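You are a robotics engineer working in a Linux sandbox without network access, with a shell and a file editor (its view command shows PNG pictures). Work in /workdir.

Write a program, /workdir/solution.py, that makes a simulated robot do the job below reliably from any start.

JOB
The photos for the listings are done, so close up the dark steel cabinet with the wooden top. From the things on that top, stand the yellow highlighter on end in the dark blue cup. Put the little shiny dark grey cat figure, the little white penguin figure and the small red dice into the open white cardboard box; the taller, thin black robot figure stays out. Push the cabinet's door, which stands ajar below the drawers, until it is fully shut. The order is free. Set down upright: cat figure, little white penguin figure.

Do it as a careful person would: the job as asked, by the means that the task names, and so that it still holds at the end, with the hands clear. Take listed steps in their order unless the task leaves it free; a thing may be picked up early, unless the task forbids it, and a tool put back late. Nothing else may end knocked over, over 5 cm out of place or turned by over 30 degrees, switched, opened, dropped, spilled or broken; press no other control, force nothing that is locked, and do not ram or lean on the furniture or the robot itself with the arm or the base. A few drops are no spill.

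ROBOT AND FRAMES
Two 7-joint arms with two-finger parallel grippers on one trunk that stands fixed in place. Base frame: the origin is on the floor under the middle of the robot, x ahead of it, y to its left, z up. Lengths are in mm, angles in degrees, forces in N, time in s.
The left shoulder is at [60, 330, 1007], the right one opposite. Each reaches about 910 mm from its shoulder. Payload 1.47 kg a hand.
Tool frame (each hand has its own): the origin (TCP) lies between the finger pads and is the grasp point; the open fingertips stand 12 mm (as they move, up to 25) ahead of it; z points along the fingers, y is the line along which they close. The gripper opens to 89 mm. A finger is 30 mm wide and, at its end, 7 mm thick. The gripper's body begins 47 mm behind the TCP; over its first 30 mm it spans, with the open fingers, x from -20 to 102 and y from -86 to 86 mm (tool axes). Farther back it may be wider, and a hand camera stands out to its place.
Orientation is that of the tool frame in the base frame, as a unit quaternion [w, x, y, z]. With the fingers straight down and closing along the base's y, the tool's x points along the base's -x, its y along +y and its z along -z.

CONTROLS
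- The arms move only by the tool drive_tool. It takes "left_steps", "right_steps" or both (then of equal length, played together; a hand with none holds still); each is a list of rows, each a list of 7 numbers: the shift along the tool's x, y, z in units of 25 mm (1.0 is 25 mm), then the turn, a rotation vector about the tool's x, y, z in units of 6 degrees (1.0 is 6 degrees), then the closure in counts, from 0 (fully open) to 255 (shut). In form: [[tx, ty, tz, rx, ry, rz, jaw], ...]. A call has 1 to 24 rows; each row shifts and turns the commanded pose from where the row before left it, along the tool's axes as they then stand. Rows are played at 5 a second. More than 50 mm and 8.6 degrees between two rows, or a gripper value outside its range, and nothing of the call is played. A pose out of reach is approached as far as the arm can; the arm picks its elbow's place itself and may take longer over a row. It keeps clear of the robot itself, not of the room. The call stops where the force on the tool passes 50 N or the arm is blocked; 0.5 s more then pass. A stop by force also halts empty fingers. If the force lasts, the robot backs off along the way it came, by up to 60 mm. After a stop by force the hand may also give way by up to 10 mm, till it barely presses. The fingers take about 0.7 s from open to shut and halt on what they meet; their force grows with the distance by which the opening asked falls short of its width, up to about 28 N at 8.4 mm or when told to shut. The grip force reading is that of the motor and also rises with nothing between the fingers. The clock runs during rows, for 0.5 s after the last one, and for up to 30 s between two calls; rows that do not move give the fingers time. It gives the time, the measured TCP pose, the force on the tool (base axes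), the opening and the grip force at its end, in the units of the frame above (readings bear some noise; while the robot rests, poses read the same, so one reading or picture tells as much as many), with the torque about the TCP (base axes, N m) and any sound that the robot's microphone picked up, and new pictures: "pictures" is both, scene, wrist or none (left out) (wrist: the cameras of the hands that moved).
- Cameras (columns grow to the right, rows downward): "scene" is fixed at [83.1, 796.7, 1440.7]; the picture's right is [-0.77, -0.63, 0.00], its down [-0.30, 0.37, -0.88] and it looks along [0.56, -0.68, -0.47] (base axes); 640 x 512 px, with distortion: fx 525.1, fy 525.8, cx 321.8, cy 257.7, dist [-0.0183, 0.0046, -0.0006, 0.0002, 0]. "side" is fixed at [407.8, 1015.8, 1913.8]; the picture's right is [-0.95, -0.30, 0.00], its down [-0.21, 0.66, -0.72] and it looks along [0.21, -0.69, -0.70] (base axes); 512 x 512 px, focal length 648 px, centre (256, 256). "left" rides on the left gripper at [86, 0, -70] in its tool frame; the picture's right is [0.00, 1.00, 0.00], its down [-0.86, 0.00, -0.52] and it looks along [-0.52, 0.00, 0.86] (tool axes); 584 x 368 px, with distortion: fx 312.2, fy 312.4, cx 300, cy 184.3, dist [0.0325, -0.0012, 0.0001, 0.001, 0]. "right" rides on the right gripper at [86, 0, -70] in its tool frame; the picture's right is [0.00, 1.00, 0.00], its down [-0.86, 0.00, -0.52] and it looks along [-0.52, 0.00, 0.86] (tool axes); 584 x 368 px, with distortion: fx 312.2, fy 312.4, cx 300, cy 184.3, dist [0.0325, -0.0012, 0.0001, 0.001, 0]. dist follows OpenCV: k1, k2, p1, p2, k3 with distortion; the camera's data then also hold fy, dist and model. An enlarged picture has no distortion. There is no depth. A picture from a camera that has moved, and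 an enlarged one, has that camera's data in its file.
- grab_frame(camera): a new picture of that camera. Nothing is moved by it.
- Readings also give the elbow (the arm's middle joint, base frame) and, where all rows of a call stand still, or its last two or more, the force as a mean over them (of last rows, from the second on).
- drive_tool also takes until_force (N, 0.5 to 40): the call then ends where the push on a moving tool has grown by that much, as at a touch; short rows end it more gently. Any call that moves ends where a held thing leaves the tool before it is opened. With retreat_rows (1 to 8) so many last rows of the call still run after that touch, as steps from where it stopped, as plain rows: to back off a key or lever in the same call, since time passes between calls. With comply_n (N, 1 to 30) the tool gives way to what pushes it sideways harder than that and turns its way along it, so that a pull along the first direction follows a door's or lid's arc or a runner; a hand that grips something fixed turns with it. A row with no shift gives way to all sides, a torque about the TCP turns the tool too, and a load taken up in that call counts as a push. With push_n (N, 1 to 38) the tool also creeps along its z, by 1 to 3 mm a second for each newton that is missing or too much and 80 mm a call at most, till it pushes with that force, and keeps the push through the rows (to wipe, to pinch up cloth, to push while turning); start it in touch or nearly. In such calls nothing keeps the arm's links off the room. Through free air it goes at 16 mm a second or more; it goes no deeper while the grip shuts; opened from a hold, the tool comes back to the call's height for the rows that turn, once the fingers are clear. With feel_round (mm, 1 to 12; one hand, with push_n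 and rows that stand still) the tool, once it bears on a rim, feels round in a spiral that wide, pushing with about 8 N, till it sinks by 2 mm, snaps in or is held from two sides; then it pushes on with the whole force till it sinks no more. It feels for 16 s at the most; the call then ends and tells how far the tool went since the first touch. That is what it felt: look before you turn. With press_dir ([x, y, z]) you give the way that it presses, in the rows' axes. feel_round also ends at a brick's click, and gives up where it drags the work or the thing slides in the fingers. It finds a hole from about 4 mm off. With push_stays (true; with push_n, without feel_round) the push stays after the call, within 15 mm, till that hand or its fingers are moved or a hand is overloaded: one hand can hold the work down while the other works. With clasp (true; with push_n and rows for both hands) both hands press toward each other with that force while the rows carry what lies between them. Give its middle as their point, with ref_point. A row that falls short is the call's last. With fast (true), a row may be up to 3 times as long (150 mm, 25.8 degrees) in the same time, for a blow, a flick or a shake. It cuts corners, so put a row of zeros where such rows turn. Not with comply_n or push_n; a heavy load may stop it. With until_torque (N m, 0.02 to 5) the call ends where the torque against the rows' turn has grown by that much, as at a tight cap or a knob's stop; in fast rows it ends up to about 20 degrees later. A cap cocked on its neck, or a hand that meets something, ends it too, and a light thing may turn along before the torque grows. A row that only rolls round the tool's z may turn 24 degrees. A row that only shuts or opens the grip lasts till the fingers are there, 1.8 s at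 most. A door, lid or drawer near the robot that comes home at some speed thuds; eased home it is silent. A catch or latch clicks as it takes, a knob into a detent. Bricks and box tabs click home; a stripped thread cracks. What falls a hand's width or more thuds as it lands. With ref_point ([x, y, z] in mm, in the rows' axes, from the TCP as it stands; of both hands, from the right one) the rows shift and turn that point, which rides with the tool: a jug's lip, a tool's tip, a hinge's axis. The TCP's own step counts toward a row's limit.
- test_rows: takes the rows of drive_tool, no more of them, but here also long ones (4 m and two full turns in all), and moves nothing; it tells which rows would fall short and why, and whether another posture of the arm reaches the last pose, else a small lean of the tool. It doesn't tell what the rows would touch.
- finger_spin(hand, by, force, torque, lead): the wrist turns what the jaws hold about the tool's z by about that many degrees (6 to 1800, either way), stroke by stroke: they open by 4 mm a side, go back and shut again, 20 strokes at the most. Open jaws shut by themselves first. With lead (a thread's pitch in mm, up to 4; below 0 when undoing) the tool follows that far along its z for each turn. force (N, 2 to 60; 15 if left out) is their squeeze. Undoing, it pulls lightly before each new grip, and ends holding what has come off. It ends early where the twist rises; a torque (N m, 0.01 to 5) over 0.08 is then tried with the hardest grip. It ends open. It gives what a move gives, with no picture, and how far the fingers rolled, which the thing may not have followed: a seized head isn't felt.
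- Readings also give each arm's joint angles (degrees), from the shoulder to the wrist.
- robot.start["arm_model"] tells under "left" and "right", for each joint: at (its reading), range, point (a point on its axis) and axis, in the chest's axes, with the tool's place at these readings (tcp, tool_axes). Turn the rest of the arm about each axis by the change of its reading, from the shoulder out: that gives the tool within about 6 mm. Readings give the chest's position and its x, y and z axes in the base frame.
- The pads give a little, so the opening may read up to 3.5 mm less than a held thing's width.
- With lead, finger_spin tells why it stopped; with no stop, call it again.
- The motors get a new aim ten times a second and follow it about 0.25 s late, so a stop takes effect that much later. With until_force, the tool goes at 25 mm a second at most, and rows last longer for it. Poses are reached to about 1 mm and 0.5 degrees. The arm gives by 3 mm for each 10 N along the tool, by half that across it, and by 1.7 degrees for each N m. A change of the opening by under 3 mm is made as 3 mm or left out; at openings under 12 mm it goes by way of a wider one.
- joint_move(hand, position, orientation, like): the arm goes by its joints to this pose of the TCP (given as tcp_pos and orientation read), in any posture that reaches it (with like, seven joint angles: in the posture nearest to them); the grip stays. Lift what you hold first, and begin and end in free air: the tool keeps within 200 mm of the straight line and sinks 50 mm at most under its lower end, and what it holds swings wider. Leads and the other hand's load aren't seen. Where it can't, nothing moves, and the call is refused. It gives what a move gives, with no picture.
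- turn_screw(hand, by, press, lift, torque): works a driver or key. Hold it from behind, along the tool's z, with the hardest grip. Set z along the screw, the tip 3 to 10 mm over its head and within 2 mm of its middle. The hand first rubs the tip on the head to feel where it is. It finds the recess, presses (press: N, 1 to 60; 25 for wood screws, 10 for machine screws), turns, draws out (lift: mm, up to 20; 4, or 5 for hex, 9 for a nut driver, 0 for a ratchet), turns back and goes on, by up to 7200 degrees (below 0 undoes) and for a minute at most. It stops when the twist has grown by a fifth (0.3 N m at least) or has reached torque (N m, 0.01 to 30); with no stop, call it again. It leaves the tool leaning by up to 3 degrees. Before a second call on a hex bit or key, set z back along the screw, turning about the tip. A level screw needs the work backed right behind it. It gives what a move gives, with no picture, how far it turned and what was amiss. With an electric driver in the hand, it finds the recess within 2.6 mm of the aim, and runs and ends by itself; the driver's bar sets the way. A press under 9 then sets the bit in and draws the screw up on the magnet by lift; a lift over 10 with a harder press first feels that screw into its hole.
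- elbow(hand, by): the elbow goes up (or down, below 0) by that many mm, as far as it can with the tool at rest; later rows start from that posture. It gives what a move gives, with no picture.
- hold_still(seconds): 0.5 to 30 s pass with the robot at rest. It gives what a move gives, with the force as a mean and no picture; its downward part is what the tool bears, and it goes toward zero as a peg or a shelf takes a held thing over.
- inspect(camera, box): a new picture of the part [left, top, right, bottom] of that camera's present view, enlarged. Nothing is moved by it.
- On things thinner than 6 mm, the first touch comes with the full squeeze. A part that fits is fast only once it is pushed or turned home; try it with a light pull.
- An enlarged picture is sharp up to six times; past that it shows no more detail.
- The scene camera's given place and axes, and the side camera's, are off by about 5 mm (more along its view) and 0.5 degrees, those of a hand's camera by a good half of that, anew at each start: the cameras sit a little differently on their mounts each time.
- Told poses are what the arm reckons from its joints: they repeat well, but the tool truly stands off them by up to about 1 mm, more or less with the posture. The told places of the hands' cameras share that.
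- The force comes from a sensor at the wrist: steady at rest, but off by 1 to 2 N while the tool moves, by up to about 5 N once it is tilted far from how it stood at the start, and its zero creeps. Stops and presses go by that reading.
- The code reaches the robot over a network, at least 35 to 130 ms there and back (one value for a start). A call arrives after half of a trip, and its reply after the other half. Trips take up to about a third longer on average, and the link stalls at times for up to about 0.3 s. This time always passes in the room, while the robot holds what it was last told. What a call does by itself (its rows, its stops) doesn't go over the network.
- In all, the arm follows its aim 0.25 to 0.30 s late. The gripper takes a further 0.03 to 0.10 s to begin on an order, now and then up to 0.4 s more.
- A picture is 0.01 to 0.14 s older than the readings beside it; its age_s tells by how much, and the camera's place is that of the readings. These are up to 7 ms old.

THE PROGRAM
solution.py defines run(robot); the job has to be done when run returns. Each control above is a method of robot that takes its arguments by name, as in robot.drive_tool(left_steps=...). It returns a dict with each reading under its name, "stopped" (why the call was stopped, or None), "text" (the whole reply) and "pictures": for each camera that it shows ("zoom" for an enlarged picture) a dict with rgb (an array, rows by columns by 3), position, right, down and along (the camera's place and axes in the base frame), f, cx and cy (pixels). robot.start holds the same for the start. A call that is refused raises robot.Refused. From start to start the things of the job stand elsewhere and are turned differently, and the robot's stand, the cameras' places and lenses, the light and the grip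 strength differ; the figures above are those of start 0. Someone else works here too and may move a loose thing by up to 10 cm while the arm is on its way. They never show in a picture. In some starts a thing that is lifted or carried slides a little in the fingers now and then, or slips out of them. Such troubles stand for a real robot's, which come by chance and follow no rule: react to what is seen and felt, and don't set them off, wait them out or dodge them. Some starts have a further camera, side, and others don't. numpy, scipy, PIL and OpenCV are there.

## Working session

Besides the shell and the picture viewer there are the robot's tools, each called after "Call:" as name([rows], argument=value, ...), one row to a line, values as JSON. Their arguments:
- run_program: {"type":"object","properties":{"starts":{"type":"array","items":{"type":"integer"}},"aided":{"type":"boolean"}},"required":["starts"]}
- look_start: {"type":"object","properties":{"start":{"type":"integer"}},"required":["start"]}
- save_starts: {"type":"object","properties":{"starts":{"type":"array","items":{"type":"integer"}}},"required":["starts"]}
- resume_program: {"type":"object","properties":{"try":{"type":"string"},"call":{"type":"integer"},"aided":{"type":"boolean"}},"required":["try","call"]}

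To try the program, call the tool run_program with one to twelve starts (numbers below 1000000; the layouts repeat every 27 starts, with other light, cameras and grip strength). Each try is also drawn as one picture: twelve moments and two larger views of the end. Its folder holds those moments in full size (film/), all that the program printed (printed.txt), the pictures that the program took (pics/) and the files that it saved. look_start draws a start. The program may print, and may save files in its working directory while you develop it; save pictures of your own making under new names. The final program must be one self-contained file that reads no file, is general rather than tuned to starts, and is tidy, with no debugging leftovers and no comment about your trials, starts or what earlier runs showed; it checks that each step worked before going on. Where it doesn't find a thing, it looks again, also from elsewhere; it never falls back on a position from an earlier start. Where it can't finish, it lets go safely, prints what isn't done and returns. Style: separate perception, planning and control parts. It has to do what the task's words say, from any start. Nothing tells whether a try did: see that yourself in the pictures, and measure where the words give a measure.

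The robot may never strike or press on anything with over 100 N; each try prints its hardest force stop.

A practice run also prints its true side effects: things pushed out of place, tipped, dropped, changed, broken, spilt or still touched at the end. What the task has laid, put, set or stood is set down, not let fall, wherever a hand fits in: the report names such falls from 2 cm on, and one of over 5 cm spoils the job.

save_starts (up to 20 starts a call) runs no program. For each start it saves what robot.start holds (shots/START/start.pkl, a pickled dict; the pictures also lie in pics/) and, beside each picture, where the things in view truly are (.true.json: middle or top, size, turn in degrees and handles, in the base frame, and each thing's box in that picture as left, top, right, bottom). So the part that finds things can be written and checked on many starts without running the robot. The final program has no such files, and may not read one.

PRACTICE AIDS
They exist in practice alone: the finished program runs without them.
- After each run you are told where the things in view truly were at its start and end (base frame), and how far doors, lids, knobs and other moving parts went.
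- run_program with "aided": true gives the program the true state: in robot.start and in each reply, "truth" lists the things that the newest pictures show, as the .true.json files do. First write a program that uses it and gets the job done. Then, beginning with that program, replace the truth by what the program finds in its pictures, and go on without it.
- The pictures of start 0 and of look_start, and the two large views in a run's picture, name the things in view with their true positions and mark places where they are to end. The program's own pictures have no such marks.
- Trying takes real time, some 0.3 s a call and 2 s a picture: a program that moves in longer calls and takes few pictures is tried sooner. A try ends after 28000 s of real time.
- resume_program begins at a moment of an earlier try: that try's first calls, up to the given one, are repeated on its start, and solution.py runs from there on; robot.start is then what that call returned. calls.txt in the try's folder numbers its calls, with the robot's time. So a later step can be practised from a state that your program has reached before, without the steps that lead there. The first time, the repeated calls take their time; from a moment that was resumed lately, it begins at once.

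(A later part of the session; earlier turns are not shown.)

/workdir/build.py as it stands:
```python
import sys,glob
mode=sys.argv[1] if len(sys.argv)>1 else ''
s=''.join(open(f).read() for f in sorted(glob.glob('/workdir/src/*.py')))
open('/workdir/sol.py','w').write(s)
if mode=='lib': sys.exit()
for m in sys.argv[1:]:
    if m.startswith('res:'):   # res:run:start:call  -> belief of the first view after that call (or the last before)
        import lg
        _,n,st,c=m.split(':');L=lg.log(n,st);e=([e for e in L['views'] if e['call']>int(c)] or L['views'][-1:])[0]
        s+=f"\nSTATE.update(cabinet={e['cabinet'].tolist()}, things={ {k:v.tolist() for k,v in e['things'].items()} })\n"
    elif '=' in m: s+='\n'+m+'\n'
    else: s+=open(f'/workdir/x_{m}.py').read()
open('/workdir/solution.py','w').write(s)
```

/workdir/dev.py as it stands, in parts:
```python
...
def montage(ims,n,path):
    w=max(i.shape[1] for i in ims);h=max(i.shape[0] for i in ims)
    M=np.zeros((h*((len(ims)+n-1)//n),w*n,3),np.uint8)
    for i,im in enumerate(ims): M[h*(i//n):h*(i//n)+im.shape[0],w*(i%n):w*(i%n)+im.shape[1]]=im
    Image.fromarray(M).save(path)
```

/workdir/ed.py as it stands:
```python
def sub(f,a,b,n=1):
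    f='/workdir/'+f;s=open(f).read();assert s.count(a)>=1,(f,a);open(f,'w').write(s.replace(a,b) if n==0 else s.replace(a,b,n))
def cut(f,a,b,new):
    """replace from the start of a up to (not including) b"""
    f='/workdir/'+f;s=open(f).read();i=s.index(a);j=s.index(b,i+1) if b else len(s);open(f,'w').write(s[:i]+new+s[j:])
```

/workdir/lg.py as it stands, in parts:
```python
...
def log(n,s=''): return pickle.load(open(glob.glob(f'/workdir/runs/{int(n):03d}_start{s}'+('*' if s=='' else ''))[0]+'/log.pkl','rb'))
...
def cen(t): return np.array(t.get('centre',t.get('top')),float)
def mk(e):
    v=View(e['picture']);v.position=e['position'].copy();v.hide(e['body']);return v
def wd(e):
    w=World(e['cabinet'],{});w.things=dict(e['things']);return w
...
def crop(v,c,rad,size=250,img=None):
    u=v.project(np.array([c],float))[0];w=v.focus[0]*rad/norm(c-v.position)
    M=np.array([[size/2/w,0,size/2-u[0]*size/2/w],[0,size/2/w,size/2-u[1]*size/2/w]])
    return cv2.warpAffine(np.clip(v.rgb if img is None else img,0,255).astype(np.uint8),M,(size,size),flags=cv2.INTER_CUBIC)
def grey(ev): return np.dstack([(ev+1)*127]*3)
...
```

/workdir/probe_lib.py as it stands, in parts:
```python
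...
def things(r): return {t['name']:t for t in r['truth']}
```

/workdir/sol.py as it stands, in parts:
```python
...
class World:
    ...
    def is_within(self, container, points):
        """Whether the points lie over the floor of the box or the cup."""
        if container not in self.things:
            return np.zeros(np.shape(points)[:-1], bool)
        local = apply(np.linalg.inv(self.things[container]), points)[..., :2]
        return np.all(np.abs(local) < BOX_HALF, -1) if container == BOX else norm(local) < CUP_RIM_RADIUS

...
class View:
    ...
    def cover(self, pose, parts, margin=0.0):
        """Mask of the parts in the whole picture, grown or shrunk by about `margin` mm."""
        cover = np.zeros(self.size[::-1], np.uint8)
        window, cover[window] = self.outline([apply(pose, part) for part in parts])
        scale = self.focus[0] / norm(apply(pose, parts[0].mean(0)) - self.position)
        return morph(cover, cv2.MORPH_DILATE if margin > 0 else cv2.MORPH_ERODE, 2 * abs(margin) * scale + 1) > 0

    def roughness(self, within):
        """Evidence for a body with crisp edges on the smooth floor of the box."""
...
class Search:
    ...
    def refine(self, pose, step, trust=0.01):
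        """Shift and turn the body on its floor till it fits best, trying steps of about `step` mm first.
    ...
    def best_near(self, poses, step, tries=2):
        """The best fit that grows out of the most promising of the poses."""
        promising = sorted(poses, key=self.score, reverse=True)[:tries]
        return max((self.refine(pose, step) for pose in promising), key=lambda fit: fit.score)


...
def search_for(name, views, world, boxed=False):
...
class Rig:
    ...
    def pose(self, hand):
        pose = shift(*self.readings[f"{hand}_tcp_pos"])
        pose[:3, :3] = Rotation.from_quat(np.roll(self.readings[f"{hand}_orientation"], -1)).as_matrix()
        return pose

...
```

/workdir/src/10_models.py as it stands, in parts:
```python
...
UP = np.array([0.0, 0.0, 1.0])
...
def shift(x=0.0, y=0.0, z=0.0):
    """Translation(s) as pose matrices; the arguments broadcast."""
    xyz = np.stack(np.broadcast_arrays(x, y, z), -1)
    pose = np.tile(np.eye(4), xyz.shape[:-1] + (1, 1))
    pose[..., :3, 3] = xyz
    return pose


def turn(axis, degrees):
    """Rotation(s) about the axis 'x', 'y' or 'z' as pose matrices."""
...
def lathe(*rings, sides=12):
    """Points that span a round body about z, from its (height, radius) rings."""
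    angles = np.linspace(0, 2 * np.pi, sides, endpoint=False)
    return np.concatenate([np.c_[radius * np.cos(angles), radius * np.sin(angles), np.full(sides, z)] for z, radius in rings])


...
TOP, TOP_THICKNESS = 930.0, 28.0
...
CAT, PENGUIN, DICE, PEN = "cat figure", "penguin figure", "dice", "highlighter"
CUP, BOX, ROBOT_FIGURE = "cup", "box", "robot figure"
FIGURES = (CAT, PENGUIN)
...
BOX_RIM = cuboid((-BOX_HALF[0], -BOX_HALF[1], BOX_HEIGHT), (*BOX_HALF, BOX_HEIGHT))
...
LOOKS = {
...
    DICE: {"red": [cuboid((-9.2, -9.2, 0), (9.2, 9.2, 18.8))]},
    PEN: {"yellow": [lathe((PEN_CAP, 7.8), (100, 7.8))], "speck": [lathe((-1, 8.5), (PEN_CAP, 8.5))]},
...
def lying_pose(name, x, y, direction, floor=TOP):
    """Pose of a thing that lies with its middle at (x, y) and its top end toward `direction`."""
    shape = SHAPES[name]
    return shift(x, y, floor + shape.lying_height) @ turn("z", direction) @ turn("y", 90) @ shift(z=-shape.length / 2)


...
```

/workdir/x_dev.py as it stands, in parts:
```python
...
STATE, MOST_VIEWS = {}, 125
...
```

```bash
cd /workdir
python3 - <<'E'
from ed import *
cut('src/10_models.py','    CAT: {"speck"','    DICE: {"red"','''    CAT: {"speck": [lathe((0, 10), (3, 10)), lathe((3, 5), (8, 8), (13, 9.3), (18, 8), (22, 4.5)), lathe((22, 5.5), (33, 4.5)),
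                    lathe((33, 4), (36, 6.6), (41, 6.8), (49, 3.5))]},
    PENGUIN: {"speck": [lathe((0, 6.5), (7, 10), (13, 11), (21, 9.5), (26, 5)), lathe((26, 5), (30, 7.5), (35, 7.2), (39, 3))]},
''')
E
python3 build.py lib; cat > t18.py <<'E'
from lg import *
ims=[]
for n,s in ((9,3),(9,11),(9,19)):
    L=log(n,s);V=[e for e in L['views'] if e['tag']=='look_into_box'];seen=set()
    for a,b in zip(V[::2],V[1::2]):
        T=b['truth'];w=wd(a);inb=[k for k in (DICE,*FIGURES) if k in T and w.is_within(BOX,cen(T[k]))]
        key=(tuple(inb),tuple(a['tool'][:3,3].round(-1)))
        if key in seen or not inb: continue
        seen.add(key);views=[mk(a),mk(b)]
        for k in inb: w.things[k]=shift(*cen(T[k])[:2],TOP+3)@turn('z',T[k]['yaw'])
        out=f"{s} #{a['call']}"
        for k in inb:
            S=search_for(k,views,w,True);x,y,_=cen(T[k]);u=S.refine(w.things[k],6)
            out+=f" | {k[:3]} U{u.score:.0f} m{u.match:.2f} f{u.filled:.2f} {u.pose[:2,3]-(x,y)}"
            if k in FIGURES:
                l=S.best_near([lying_pose(k,x,y,yaw,TOP+3) for yaw in range(0,360,30)],6,4);out+=f" L{l.score:.0f} m{l.match:.2f}"
        print(out)
        if len(inb)==3 or s==19:
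            for v in views:
                c=w.things[BOX][:3,3]+20*UP;g=v.cover(w.things[BOX],[BOX_RIM],-6)&v.clear
                ims+=[crop(v,c,105,250),crop(v,c,105,250,grey(v.roughness(g)))]
dev.montage(ims[:24],6,'v/a.png')
E
python3 t18.py
```

```text
3 #541 | dic U794 m0.49 f0.70 [-0.5  1.3]
3 #587 | dic U884 m0.53 f0.73 [-0.9  1.2] | pen U1927 m1.00 f1.00 [0.1 3.3] L1784 m0.83
3 #633 | dic U797 m0.49 f0.72 [-0.5  1.1] | cat U2092 m1.00 f1.00 [-0.9  3.7] L1812 m0.84 | pen U1892 m1.00 f1.00 [1.1 2.7] L1686 m0.85
3 #792 | dic U815 m0.50 f0.72 [-0.6  1.3] | cat U2084 m1.00 f1.00 [-0.8  4.2] L2053 m0.92 | pen U1822 m1.00 f1.00 [0.6 1.8] L1719 m0.83
11 #484 | dic U727 m0.44 f0.69 [ 1.6 -1.2]
11 #526 | dic U576 m0.42 f0.69 [-0.1 -0. ] | pen U1503 m1.00 f1.00 [4.7 1.9] L1987 m1.00
11 #551 | dic U566 m0.41 f0.68 [ 0.4 -0. ] | pen U1509 m1.00 f1.00 [6.  1.7] L1999 m1.00
11 #731 | dic U572 m0.42 f0.68 [ 0.6 -0.8] | cat U1696 m1.00 f1.00 [0.8 3.2] L2133 m1.00 | pen U1516 m1.00 f1.00 [ 6.3 -0. ] L1996 m1.00
19 #98 | dic U414 m0.26 f0.63 [ 0.4 -1.2]
19 #214 | dic U211 m0.13 f0.56 [ 1.1 -0.2] | cat U1525 m1.00 f1.00 [3.6 1.4] L1320 m0.60
```

View /workdir/v/a.png

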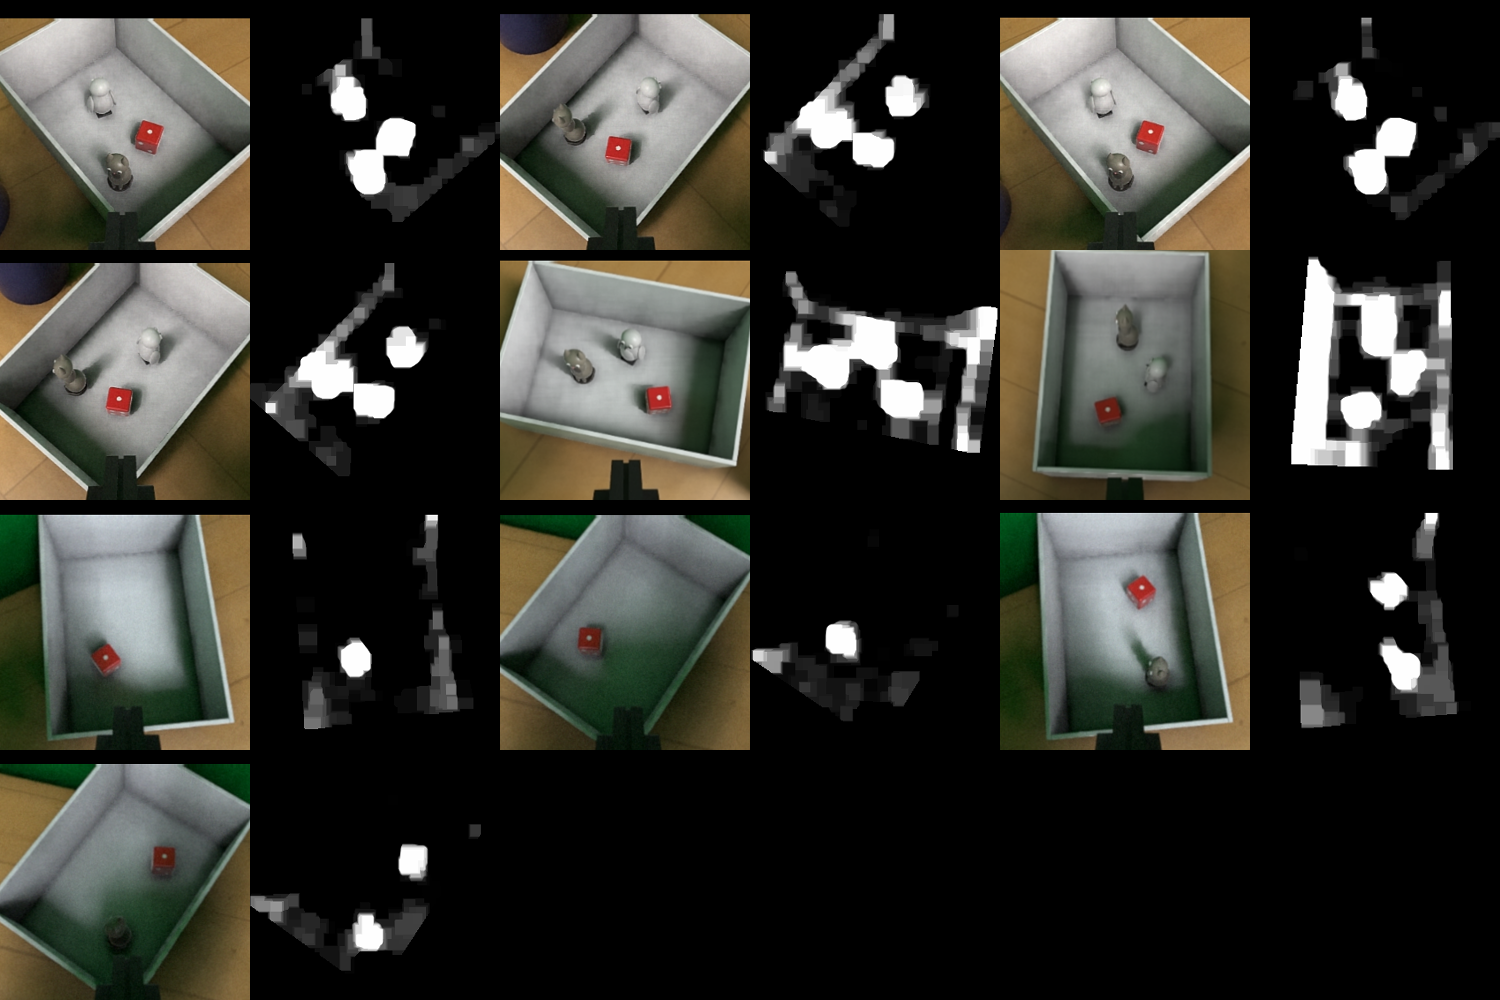

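```bash
cd /workdir && ls && wc -l src/*.py && cat build.py && cat src/10_models.py
```

```text
build.py
dev.py
ed.py
kin0.py
lg.py
mont.py
off.py
pics
probe_lib.py
pt.py
runs
shots
sol.py
solution.py
src
start0
t1.py
t10.py
t11.py
t12.py
t13.py
t14.py
t15.py
t16.py
t17.py
t18.py
t2.py
t3.py
t4.py
t5.py
t6.py
t7.py
t8.py
t9.py
tab.py
v
vw.py
x_aid.py
x_dev.py
x_probe.py
  269 src/10_models.py
   38 src/20_world.py
  105 src/24_views.py
  175 src/26_finding.py
   82 src/28_eyes.py
  259 src/30_planning.py
   97 src/32_paths.py
  287 src/34_grasps.py
   63 src/36_door.py
  117 src/40_control.py
  291 src/50_job.py
 1783 total
import sys,glob
mode=sys.argv[1] if len(sys.argv)>1 else ''
s=''.join(open(f).read() for f in sorted(glob.glob('/workdir/src/*.py')))
open('/workdir/sol.py','w').write(s)
if mode=='lib': sys.exit()
for m in sys.argv[1:]:
    if m.startswith('res:'):   # res:run:start:call  -> belief of the first view after that call (or the last before)
        import lg
        _,n,st,c=m.split(':');L=lg.log(n,st);e=([e for e in L['views'] if e['call']>int(c)] or L['views'][-1:])[0]
        s+=f"\nSTATE.update(cabinet={e['cabinet'].tolist()}, things={ {k:v.tolist() for k,v in e['things'].items()} })\n"
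    elif '=' in m: s+='\n'+m+'\n'
    else: s+=open(f'/workdir/x_{m}.py').read()
open('/workdir/solution.py','w').write(s)
"""Clear the cabinet's top into the cup and the box, and push the cabinet's door shut.

Parts: models (sizes of the furniture, the things and the robot), perception (pictures to poses),
planning (grasps, set-downs and free paths), control (robot calls) and the job itself.
Lengths are in mm, poses are 4x4 matrices in the base frame, joint angles are in radians.
"""
from collections import namedtuple
from copy import copy
from itertools import islice, product

import cv2
import numpy as np
from scipy.optimize import minimize
from scipy.sparse.csgraph import dijkstra
from scipy.spatial.transform import Rotation

# ======================================================================================
# MODELS
# ======================================================================================

HANDS = ("left", "right")
UP = np.array([0.0, 0.0, 1.0])


class Setback(Exception):
    """A step did not work out; the job looks again and plans anew."""


def shift(x=0.0, y=0.0, z=0.0):
    """Translation(s) as pose matrices; the arguments broadcast."""
    xyz = np.stack(np.broadcast_arrays(x, y, z), -1)
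    pose = np.tile(np.eye(4), xyz.shape[:-1] + (1, 1))
    pose[..., :3, 3] = xyz
    return pose


def turn(axis, degrees):
    """Rotation(s) about the axis 'x', 'y' or 'z' as pose matrices."""
    angle = np.radians(degrees)
    i, j = {"x": (1, 2), "y": (2, 0), "z": (0, 1)}[axis]
    pose = np.tile(np.eye(4), np.shape(angle) + (1, 1))
    pose[..., i, i] = pose[..., j, j] = np.cos(angle)
    pose[..., j, i], pose[..., i, j] = np.sin(angle), -np.sin(angle)
    return pose


def leaning(tilt):
    """Tool pointing down and leaning toward +x by `tilt` degrees, its camera on the +x side."""
    return turn("y", -np.asarray(tilt, float)) @ turn("x", 180)


def apply(pose, points):
    return np.asarray(points, float) @ pose[:3, :3].T + pose[:3, 3]


def moved(pose, offset):
    pose = pose.copy()
    pose[..., :3, 3] += offset
    return pose


def heading(vector):
    return np.degrees(np.arctan2(vector[..., 1], vector[..., 0]))


def norm(vectors):
    return np.linalg.norm(vectors, axis=-1)


def grid(*axes):
    """All combinations of the axes' values, one flat array per axis."""
    return [a.ravel() for a in np.meshgrid(*axes, indexing="ij")]


def beads(start, end, radius, gap):
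    """A row of spheres (x, y, z, radius) at most `gap` apart."""
    count = int(np.ceil(norm(np.subtract(end, start)) / gap)) + 1
    return np.c_[np.linspace(start, end, count), np.full(count, radius)]


def placed(pose, spheres):
    return np.c_[apply(pose, spheres[:, :3]), spheres[:, 3]]


def cuboid(low, high, step=np.inf):
    """Points that span a block: its corners, and more in between if they would lie over `step` apart."""
    return np.c_[tuple(grid(*(np.linspace(a, b, 2 + int((b - a) / step)) for a, b in zip(low, high))))]


def lathe(*rings, sides=12):
    """Points that span a round body about z, from its (height, radius) rings."""
    angles = np.linspace(0, 2 * np.pi, sides, endpoint=False)
    return np.concatenate([np.c_[radius * np.cos(angles), radius * np.sin(angles), np.full(sides, z)] for z, radius in rings])


# ---- Furniture, in the cabinet's frame: origin under the door's hinge, x inward, y to the left.
TOP, TOP_THICKNESS = 930.0, 28.0
TOP_FRONT, TOP_BACK, TOP_RIGHT, TOP_LEFT = -3.0, 455.0, -305.0, 695.0
DOOR_WIDTH, DOOR_THICKNESS, DOOR_BOTTOM, DOOR_TOP = 627.0, 20.0, 165.0, 600.0
CARCASS = ((-5, -1300, 0), (TOP_BACK, 700, TOP))
FIXTURES = (
    ((-66, -1000, 920), (TOP_BACK, TOP_RIGHT + 2, 1610)),   # light tent
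    ((TOP_BACK, -1500, 0), (600, 1500, 2500)),              # wall
    ((412, -65, TOP), (TOP_BACK, 25, 1105)),                # socket, plug and hanging cord
    ((-38, -325, 640), (0, -105, 850)),                     # drawer handles
    ((-38, 200, 640), (0, 445, 850)),                       # drawer handles of the left neighbour
    ((-38, 35, 300), (0, 75, 490)),                         # its door handle
    ((-150, -1300, 600), (0, -630, 900)),                   # open drawers of the right neighbour
    ((-900, -1500, 0), (0, -700, 720)),                     # boxes on the floor
)
UNSEEN_CLUTTER = ((TOP_FRONT, TOP_RIGHT, TOP), (TOP_BACK, TOP_LEFT, TOP + 125))
CORD = ((445, -28), (405, -45), (365, -78), (335, -118), (316, -160), (325, -198), (341, -235), (346, -275), (341, -303))
SURFACE = cuboid((TOP_FRONT, TOP_RIGHT, TOP), (TOP_BACK, TOP_LEFT, TOP), 50)
FRONT_EDGE = cuboid((TOP_FRONT, TOP_RIGHT, TOP - TOP_THICKNESS), (TOP_FRONT, TOP_LEFT, TOP), 50)
WALL = cuboid((TOP_BACK, TOP_RIGHT, TOP), (TOP_BACK, TOP_LEFT, TOP + 300), 100)
WIRING = [np.r_[cuboid((*a, TOP), (*a, TOP + 8)), cuboid((*b, TOP), (*b, TOP + 8))] for a, b in zip(CORD, CORD[1:])]
WIRING += [cuboid((425, -65, 1015), (TOP_BACK, 25, 1105)), cuboid((430, -35, TOP), (450, -10, 1015))]

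# ---- Things. Their frames have z along their axis and the origin at their foot.
CAT, PENGUIN, DICE, PEN = "cat figure", "penguin figure", "dice", "highlighter"
CUP, BOX, ROBOT_FIGURE = "cup", "box", "robot figure"
FIGURES = (CAT, PENGUIN)
GOALS = {PEN: CUP, DICE: BOX, PENGUIN: BOX, CAT: BOX}
BOX_HALF, BOX_HEIGHT, BOX_WALL, BOX_FLOOR = (85.0, 60.0), 60.0, 2.5, 3.0
CUP_FOOT_RADIUS, CUP_RIM_RADIUS, CUP_HEIGHT, CUP_WALL, CUP_FLOOR = 35.0, 40.0, 110.0, 3.5, 4.0
PEN_CAP = 29.5

# Length along the axis, height of the axis when lying, jaw opening to take it and to let it go, heights on
# the axis where it is pinched when standing and when lying, and spheres that stand in for it as an obstacle.
Shape = namedtuple("Shape", "length lying_height take_opening release_opening standing_holds lying_holds spheres")
SHAPES = {
    CAT: Shape(50, 9.0, 46, 24, (31, 36), (37,),
               np.array([(0, 0, 10, 12.0), (0, 0, 24, 9), (0, 0, 40, 11)])),
    PENGUIN: Shape(39, 8.5, 46, 28, (15, 21, 27, 32), (31,),
                   np.array([(0, 0, 11, 12.5), (0, 0, 20, 10), (0, 0, 31, 9)])),
    DICE: Shape(19, 9.5, 46, 28, (), (), np.array([(0, 0, 9.5, 14.0)])),
    PEN: Shape(99, 7.5, 42, 26, (), (78, 62, 46, 14),
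               np.r_[beads((0, 0, 9), (0, 0, 24), 12, 8), beads((0, 0, 34), (0, 0, 92), 7.5, 8)]),
    ROBOT_FIGURE: Shape(75, 8.0, 0, 0, (), (), beads((0, 0, 12), (0, 0, 62), 19, 17)),
}


# How things look: convex parts by the tint that they show. The first tint is the most telling one.
BOX_RIM = cuboid((-BOX_HALF[0], -BOX_HALF[1], BOX_HEIGHT), (*BOX_HALF, BOX_HEIGHT))
CUP_RIM = lathe((CUP_HEIGHT, CUP_RIM_RADIUS), sides=24)
LOOKS = {
    CAT: {"speck": [lathe((0, 10), (3, 10)), lathe((3, 5), (8, 8), (13, 9.3), (18, 8), (22, 4.5)), lathe((22, 5.5), (33, 4.5)),
                    lathe((33, 4), (36, 6.6), (41, 6.8), (49, 3.5))]},
    PENGUIN: {"speck": [lathe((0, 6.5), (7, 10), (13, 11), (21, 9.5), (26, 5)), lathe((26, 5), (30, 7.5), (35, 7.2), (39, 3))]},
    DICE: {"red": [cuboid((-9.2, -9.2, 0), (9.2, 9.2, 18.8))]},
    PEN: {"yellow": [lathe((PEN_CAP, 7.8), (100, 7.8))], "speck": [lathe((-1, 8.5), (PEN_CAP, 8.5))]},
    ROBOT_FIGURE: {"speck": [cuboid((-6, -10, 0), (6, 10, 35)), cuboid((-6, -15, 35), (6, 15, 62)), lathe((62, 6), (75, 6))]},
    CUP: {"blue": [CUP_RIM], "plain": [np.r_[CUP_RIM, lathe((0, CUP_FOOT_RADIUS), sides=24)]]},
    BOX: {"plain": [np.r_[BOX_RIM, BOX_RIM * (1, 1, 0)]],
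          "ridge": [np.r_[side, side - BOX_WALL * np.sign(side) * (1, 1, 0)]
                    for side in (BOX_RIM[BOX_RIM[:, axis] * sign > 0] for axis, sign in product((0, 1), (1, -1)))]},
}
FIGURE_LIGHT = {CAT: 0.0, PENGUIN: 0.45}  # logarithm of their brightness beside the wood's


def is_upright(pose):
    return pose[2, 2] > 0.9


def lying_pose(name, x, y, direction, floor=TOP):
    """Pose of a thing that lies with its middle at (x, y) and its top end toward `direction`."""
    shape = SHAPES[name]
    return shift(x, y, floor + shape.lying_height) @ turn("z", direction) @ turn("y", 90) @ shift(z=-shape.length / 2)


def middle(name, pose):
    return apply(pose, (0, 0, SHAPES[name].length / 2)) if name in SHAPES else pose[:3, 3]


def displacement(name, before, after):
    """How far the thing's corners or ends have moved between two poses."""
    marks = BOX_RIM if name == BOX else np.outer((0, SHAPES[name].length if name in SHAPES else 0), UP)
    return norm(apply(before, marks)[:, None] - apply(after, marks)).min(1).max()


# ---- Robot: stand, joint chain (modified DH: twist sign, length, offset) and link shapes.
STAND = (((-135, -465, 690), (175, 465, 740)), ((-100, -100, 0), (100, 100, 690)), ((-140, -35, 740), (-70, 35, 1900)))
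SHOULDER = {"left": np.array([60.0, 330.0, 1007.0]), "right": np.array([60.0, -330.0, 1007.0])}
CHAIN = ((0, 0, 0), (-1, 0, 0), (1, 0, 293), (1, 52.5, 0), (1, 77.5, 342.5), (1, 0, 0), (-1, 76, 97))
FLANGE_TO_TCP, MOST_WRIST_DISTANCE = 149.8, 643.0
JOINT_LOW = np.radians([-168, -60, -168, 25, -168, -70, -168])
JOINT_HIGH = np.radians([168, 108, 168, 145, 168, 160, 168])
READING_SIGN = {"left": np.array([-1, 1, -1, -1, -1, 1, -1]), "right": np.array([1, 1, 1, -1, 1, 1, 1])}
READING_ZERO = np.array([0, 0, 0, 180.0, 0, 0, 0])
LINKS = (  # link, capsule ends and radius for the right arm; the left arm is its mirror image
    (0, (0, 0, -200), (0, 0, 0), 50), (0, (0, 0, 0), (0, 80, 0), 50),
    (1, (0, 0, 80), (0, -60, 80), 50), (1, (0, -60, 80), (0, -150, 0), 50),
    (2, (0, 0, -140), (20, 0, -10), 50), (2, (52.5, 0, 0), (52.5, -78, 0), 47),
    (3, (0, 0, 78), (77.5, -80, 74), 47), (3, (77.5, -80, 74), (77.5, -90, 0), 48),
    (4, (0, 0, -230), (0, 0, -150), 43), (4, (0, 0, -150), (0, 52, -60), 39), (4, (0, 52, -60), (0, 52, 0), 41),
    (5, (0, 0, -30), (0, 0, 30), 42), (5, (0, 0, 0), (76, 0, 0), 42),
)
PARKED = {"left": np.radians([75, -55, 0, 45, 0, 100, 0.0]), "right": np.radians([-70, -55, 0, 45, 0, 100, 0.0])}
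PAD_HALF_WIDTH, PAD_LENGTH, PAD_THICKNESS, FULL_OPENING = 16.0, 40.0, 7.0, 89.0
CAMERA_PLACE, CAMERA_TILT = np.array([86.0, 0.0, -70.0]), 31.2
SHUT_FINGERS = [cuboid((0, -5.9, 0), (13.4, 5.9, 24.5)), cuboid((-5, -13.1, -5), (5, 13.1, 16))]


def other_hand(hand):
    return HANDS[1 - HANDS.index(hand)]


def link_spheres(hand):
    """The link that carries each sphere of the arm, and the spheres in their links' frames."""
    rows = [(link, beads(a, b, radius, 40)) for link, a, b, radius in LINKS]
    owner = np.concatenate([np.full(len(s), link) for link, s in rows])
    spheres = np.concatenate([s for _, s in rows])
    if hand == "left":
        spheres[np.arange(len(owner)), np.where(owner % 2, 2, 1)] *= -1
    return owner, spheres


ARMS = {hand: link_spheres(hand) for hand in HANDS}


def fingertip(opening):
    """How far the fingertips stand ahead of the TCP."""
    return 25.3 - 55 + np.sqrt(55 ** 2 - (opening / 2 - 9) ** 2)


def both_fingers(spheres):
    return np.r_[spheres, spheres * (1, -1, 1, 1)]


def pad_spheres(opening):
    tip, y = fingertip(opening), opening / 2 + PAD_THICKNESS / 2
    rows = [beads((x, y, tip - 3.5), (x, y, tip - PAD_LENGTH + 3.5), 3.5, 6) for x in np.linspace(-12.5, 12.5, 5)]
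    return both_fingers(np.concatenate(rows))


def housing_spheres(opening):
    """Close-fitting spheres for all of the gripper but its pads."""
    tip, half = fingertip(opening), opening / 2
    joint = np.array([0, half + 11, tip - 45])
    corner = (0, np.interp(opening, (0, 19, 54, 89), (47, 55, 69, 80)), np.interp(opening, (0, 19, 54, 89), (-42, -44, -53, -65)))
    finger = [beads((x, half + 9.5, tip - 13), (x, half + 9.5, tip - 40), 4.5, 7) for x in (-4, 4)]
    finger += [beads(joint + (x, 0, 0), (x, 22, -52), 6, 8) for x in (-9, 0, 9)]
    finger += [beads(joint, corner, 7.5, 8), beads(corner, (0, 45, -78), 7.5, 9)]
    body = []
    for z, back, front in ((-56, -11, 20), (-69, -13, 21), (-83, -15, 22), (-98, -18, 23)):
        outline = [(back, -42, z), (back, 42, z), (front, 42, z), (front, -42, z)]
        body += [beads(a, b, 10, 14)[1:] for a, b in zip(outline, outline[1:] + outline[:1])]
    body += [beads((4, -28, -56), (4, 28, -56), 10, 14), beads((0, -20, -122), (0, 20, -122), 35, 14)]
    body += [beads((0, 0, -155), (0, 0, -250), 41, 24), [(0, 42, -160, 13)]]
    body += [beads((x, -13, z), (x, 13, z), 5, 9) for x, z in product((-51, -38), (-85, -99, -114))]
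    body += [beads((35, 0, -120), (83, 0, -90), 7, 9), [(90.5, 0, -82, 20)]]
    return np.concatenate([both_fingers(np.concatenate(finger))] + body)


def gripper_spheres(opening):
    return np.r_[pad_spheres(opening), housing_spheres(opening)]


def hull_spheres(opening):
    """A few generous spheres that enclose the whole gripper."""
    tip, half = fingertip(opening), opening / 2
    finger = [(x, half + 5, tip - z, 14) for x, z in product((-8, 8), (9, 26))]
    finger += [(0, half + 11, tip - 48, 22), (0, 44 + 0.3 * opening, -45 - 0.2 * opening, 21),
               (4, 32, -72, 36), (2, 22, -115, 41)]
    body = [(4, 0, -72, 36), (-42, 0, -99, 29), (60, 0, -105, 20), (90.5, 0, -82, 22),
            (0, 5, -160, 50), (0, 0, -205, 45), (0, 0, -250, 44)]
    return np.r_[both_fingers(np.array(finger)), body]
```

```bash
cd /workdir && ls src && cat src/0*.py src/20_world.py src/24_views.py
```

```text
10_models.py
20_world.py
24_views.py
26_finding.py
28_eyes.py
30_planning.py
32_paths.py
34_grasps.py
36_door.py
40_control.py
50_job.py
class World:
    """What the robot believes: the cabinet's frame, the door's angle, the resting things' poses, its own postures."""

    def __init__(self, cabinet, postures):
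        self.cabinet, self.door_angle, self.things, self.postures = cabinet, 0.0, {}, postures
        self.held = None

    def on_top(self, point):
        x, y, _ = apply(np.linalg.inv(self.cabinet), point)
        return TOP_FRONT < x < TOP_BACK and TOP_RIGHT < y < TOP_LEFT

    def is_within(self, container, points):
        """Whether the points lie over the floor of the box or the cup."""
        if container not in self.things:
            return np.zeros(np.shape(points)[:-1], bool)
        local = apply(np.linalg.inv(self.things[container]), points)[..., :2]
        return np.all(np.abs(local) < BOX_HALF, -1) if container == BOX else norm(local) < CUP_RIM_RADIUS

    def contents(self, container):
        return [name for name in GOALS if name in self.things and self.is_within(container, middle(name, self.things[name]))]

    def is_stowed(self, name):
        return name in self.contents(GOALS[name]) and (name not in FIGURES or is_upright(self.things[name]))

    def missing(self):
        return [name for name in LOOKS if name not in self.things and name != self.held]

    def with_things(self, things):
        world = copy(self)
        world.things = dict(things)
        return world

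    def with_idle_arm_parked(self, busy):
        world = copy(self)
        world.postures = {hand: q if hand == busy else PARKED[hand] for hand, q in self.postures.items()}
        return world


# ======================================================================================
# PERCEPTION
# ======================================================================================

# ---- Pictures, and what their pixels say.

def ramp(value, against, in_favour):
    """Evidence that runs from -1 to +1."""
    return np.clip(2 * (value - against) / (in_favour - against) - 1, -1, 1).astype(np.float32)


def morph(image, operation, size):
    size = 2 * int(size / 2) + 1
    return cv2.morphologyEx(image, operation, np.ones((size, size), np.uint8))


class View:
    """A picture freed from distortion, with its camera. Its tints are maps of evidence for kinds of surface."""

    def __init__(self, picture):
        self.position = np.array(picture["position"], float)
        self.axes = np.array([picture[key] for key in ("right", "down", "along")])
        self.focus = np.array([picture["f"], picture.get("fy", picture["f"])])
        self.centre = np.array([picture["cx"], picture["cy"]])
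        self.scale = picture["f"] / max(self.position[2] - TOP, 60)  # pixels to the mm, at the most, on the top
        lens = np.eye(3)
        lens[[0, 1], [0, 1]], lens[:2, 2] = self.focus, self.centre
        self.size = np.array(picture["rgb"].shape[1::-1])
        maps = cv2.initUndistortRectifyMap(lens, np.array(picture.get("dist", np.zeros(5))), None, lens,
                                           tuple(self.size.tolist()), cv2.CV_32FC1)
        self.rgb = cv2.remap(picture["rgb"].astype(np.float32), *maps, cv2.INTER_LINEAR, borderMode=cv2.BORDER_REPLICATE)
        self.clear = np.all([(m > 2) & (m < end - 3) for m, end in zip(maps, self.size)], 0)
        self.read_tints()

    def read_tints(self):
        """Colour ratios relative to the wood's; they hardly change with the light or in shadow."""
        logs = np.log(cv2.GaussianBlur(self.rgb, (0, 0), 0.8) + 6)
        red, green, blue = logs.transpose(2, 0, 1)
        woody = (np.abs(red - green - 0.27) < 0.15) & (np.abs(red - blue - 0.8) < 0.3) & (red > 4.3)
        wood = np.median(logs[woody], 0) if woody.mean() > 0.02 else np.log([170, 130, 76], dtype=np.float32)
        red, green, blue = (logs - wood).transpose(2, 0, 1)
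        bluish, greenish = blue - red, green - red
        self.light = (red + green + blue) / 3
        ground = morph(np.maximum(cv2.GaussianBlur(bluish, (0, 0), 2), -0.05), cv2.MORPH_OPEN, 36 * self.scale)
        black = np.minimum(ramp(morph(self.light, cv2.MORPH_BLACKHAT, 36 * self.scale), 0.7, 1.2), ramp(greenish, 0.4, 0.2))
        speck = np.maximum(ramp(bluish - ground, 0.15, 0.5), black)
        yellow = np.minimum(ramp(green - blue + 0.5 * np.minimum(green, 0), 0.2, 0.65), ramp(abs(greenish - 0.3), 0.5, 0.3))
        self.tints = {
            "wood": np.min([ramp(np.abs(bluish), 0.55, 0.35), ramp(greenish, 0.8, 0.5), ramp(self.light, -1.6, -1.2)], 0),
            "plain": np.minimum(ramp(bluish, 0.25, 0.55), ramp(blue - green, -0.35, -0.05)),
            "speck": np.maximum(speck, np.minimum(yellow, 0)) * (1 + ramp(ground, 0.45, 0.3)) / 2,
            "yellow": np.maximum(yellow, np.minimum(speck, 0)),
            "red": ramp(greenish, -0.12, -0.45),
            "blue": ramp(blue - green, 0.55, 0.85),
            "ridge": 2 + 2 * ramp(morph(blue, cv2.MORPH_TOPHAT, 5 * self.scale + 4), 0.04, 0.3),
        }

    def project(self, points):
        """Pixels of those points that lie in front of the camera."""
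        local = (points - self.position) @ self.axes.T
        local = local[local[:, 2] > 20]
        return local[:, :2] / local[:, 2:] * self.focus + self.centre

    def point_at(self, pixel, height):
        ray = np.append((pixel - self.centre) / self.focus, 1) @ self.axes
        return self.position + ray * (height - self.position[2]) / ray[2]

    def hide(self, spheres):
        """Disregard the pixels that the spheres cover."""
        mask = np.zeros(self.size[::-1], np.uint8)
        depth = (spheres[:, :3] - self.position) @ self.axes[2]
        spheres, depth = spheres[depth > spheres[:, 3] + 20], depth[depth > spheres[:, 3] + 20]
        radii = self.focus[0] * (spheres[:, 3] + 1) * norm(spheres[:, :3] - self.position) / depth ** 2
        for (u, v), radius in zip(self.project(spheres[:, :3]), radii):
            cv2.circle(mask, (int(u), int(v)), int(radius) + 2, 1, -1)
        self.clear &= mask == 0

    def outline(self, parts):
        """The window of the picture that convex parts lie in, and their mask in it."""
        hulls = [pixels for pixels in map(self.project, parts) if len(pixels)]
        every = np.concatenate(hulls) if hulls else np.zeros((1, 2))
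        low = np.clip(every.min(0), 0, self.size - 1).astype(int)
        high = np.clip(every.max(0) + 2, low + 1, self.size).astype(int)
        mask = np.zeros((high - low)[::-1], np.uint8)
        for pixels in hulls:
            cv2.fillConvexPoly(mask, cv2.convexHull(((pixels - low) * 16).astype(np.int32)), 1, shift=4)
        return (slice(low[1], high[1]), slice(low[0], high[0])), mask

    def cover(self, pose, parts, margin=0.0):
        """Mask of the parts in the whole picture, grown or shrunk by about `margin` mm."""
        cover = np.zeros(self.size[::-1], np.uint8)
        window, cover[window] = self.outline([apply(pose, part) for part in parts])
        scale = self.focus[0] / norm(apply(pose, parts[0].mean(0)) - self.position)
        return morph(cover, cv2.MORPH_DILATE if margin > 0 else cv2.MORPH_ERODE, 2 * abs(margin) * scale + 1) > 0

    def roughness(self, within):
        """Evidence for a body with crisp edges on the smooth floor of the box."""
        grey = cv2.GaussianBlur(np.sqrt(self.rgb.mean(2) + 4), (0, 0), 1.2)
        bends = np.sqrt(sum(cv2.Sobel(grey, -1, *order) ** 2 for order in ((2, 0), (1, 1), (1, 1), (0, 2))))
        bends = cv2.GaussianBlur(bends, (0, 0), 1.2)
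        bends = np.where(within, bends / np.median(bends), 0)
        solid = morph(morph(bends, cv2.MORPH_CLOSE, 10 * self.scale), cv2.MORPH_OPEN, 6 * self.scale + 3)
        return ramp(solid, 1.5, 3.5)

cat: 'src/0*.py': No such file or directory
```

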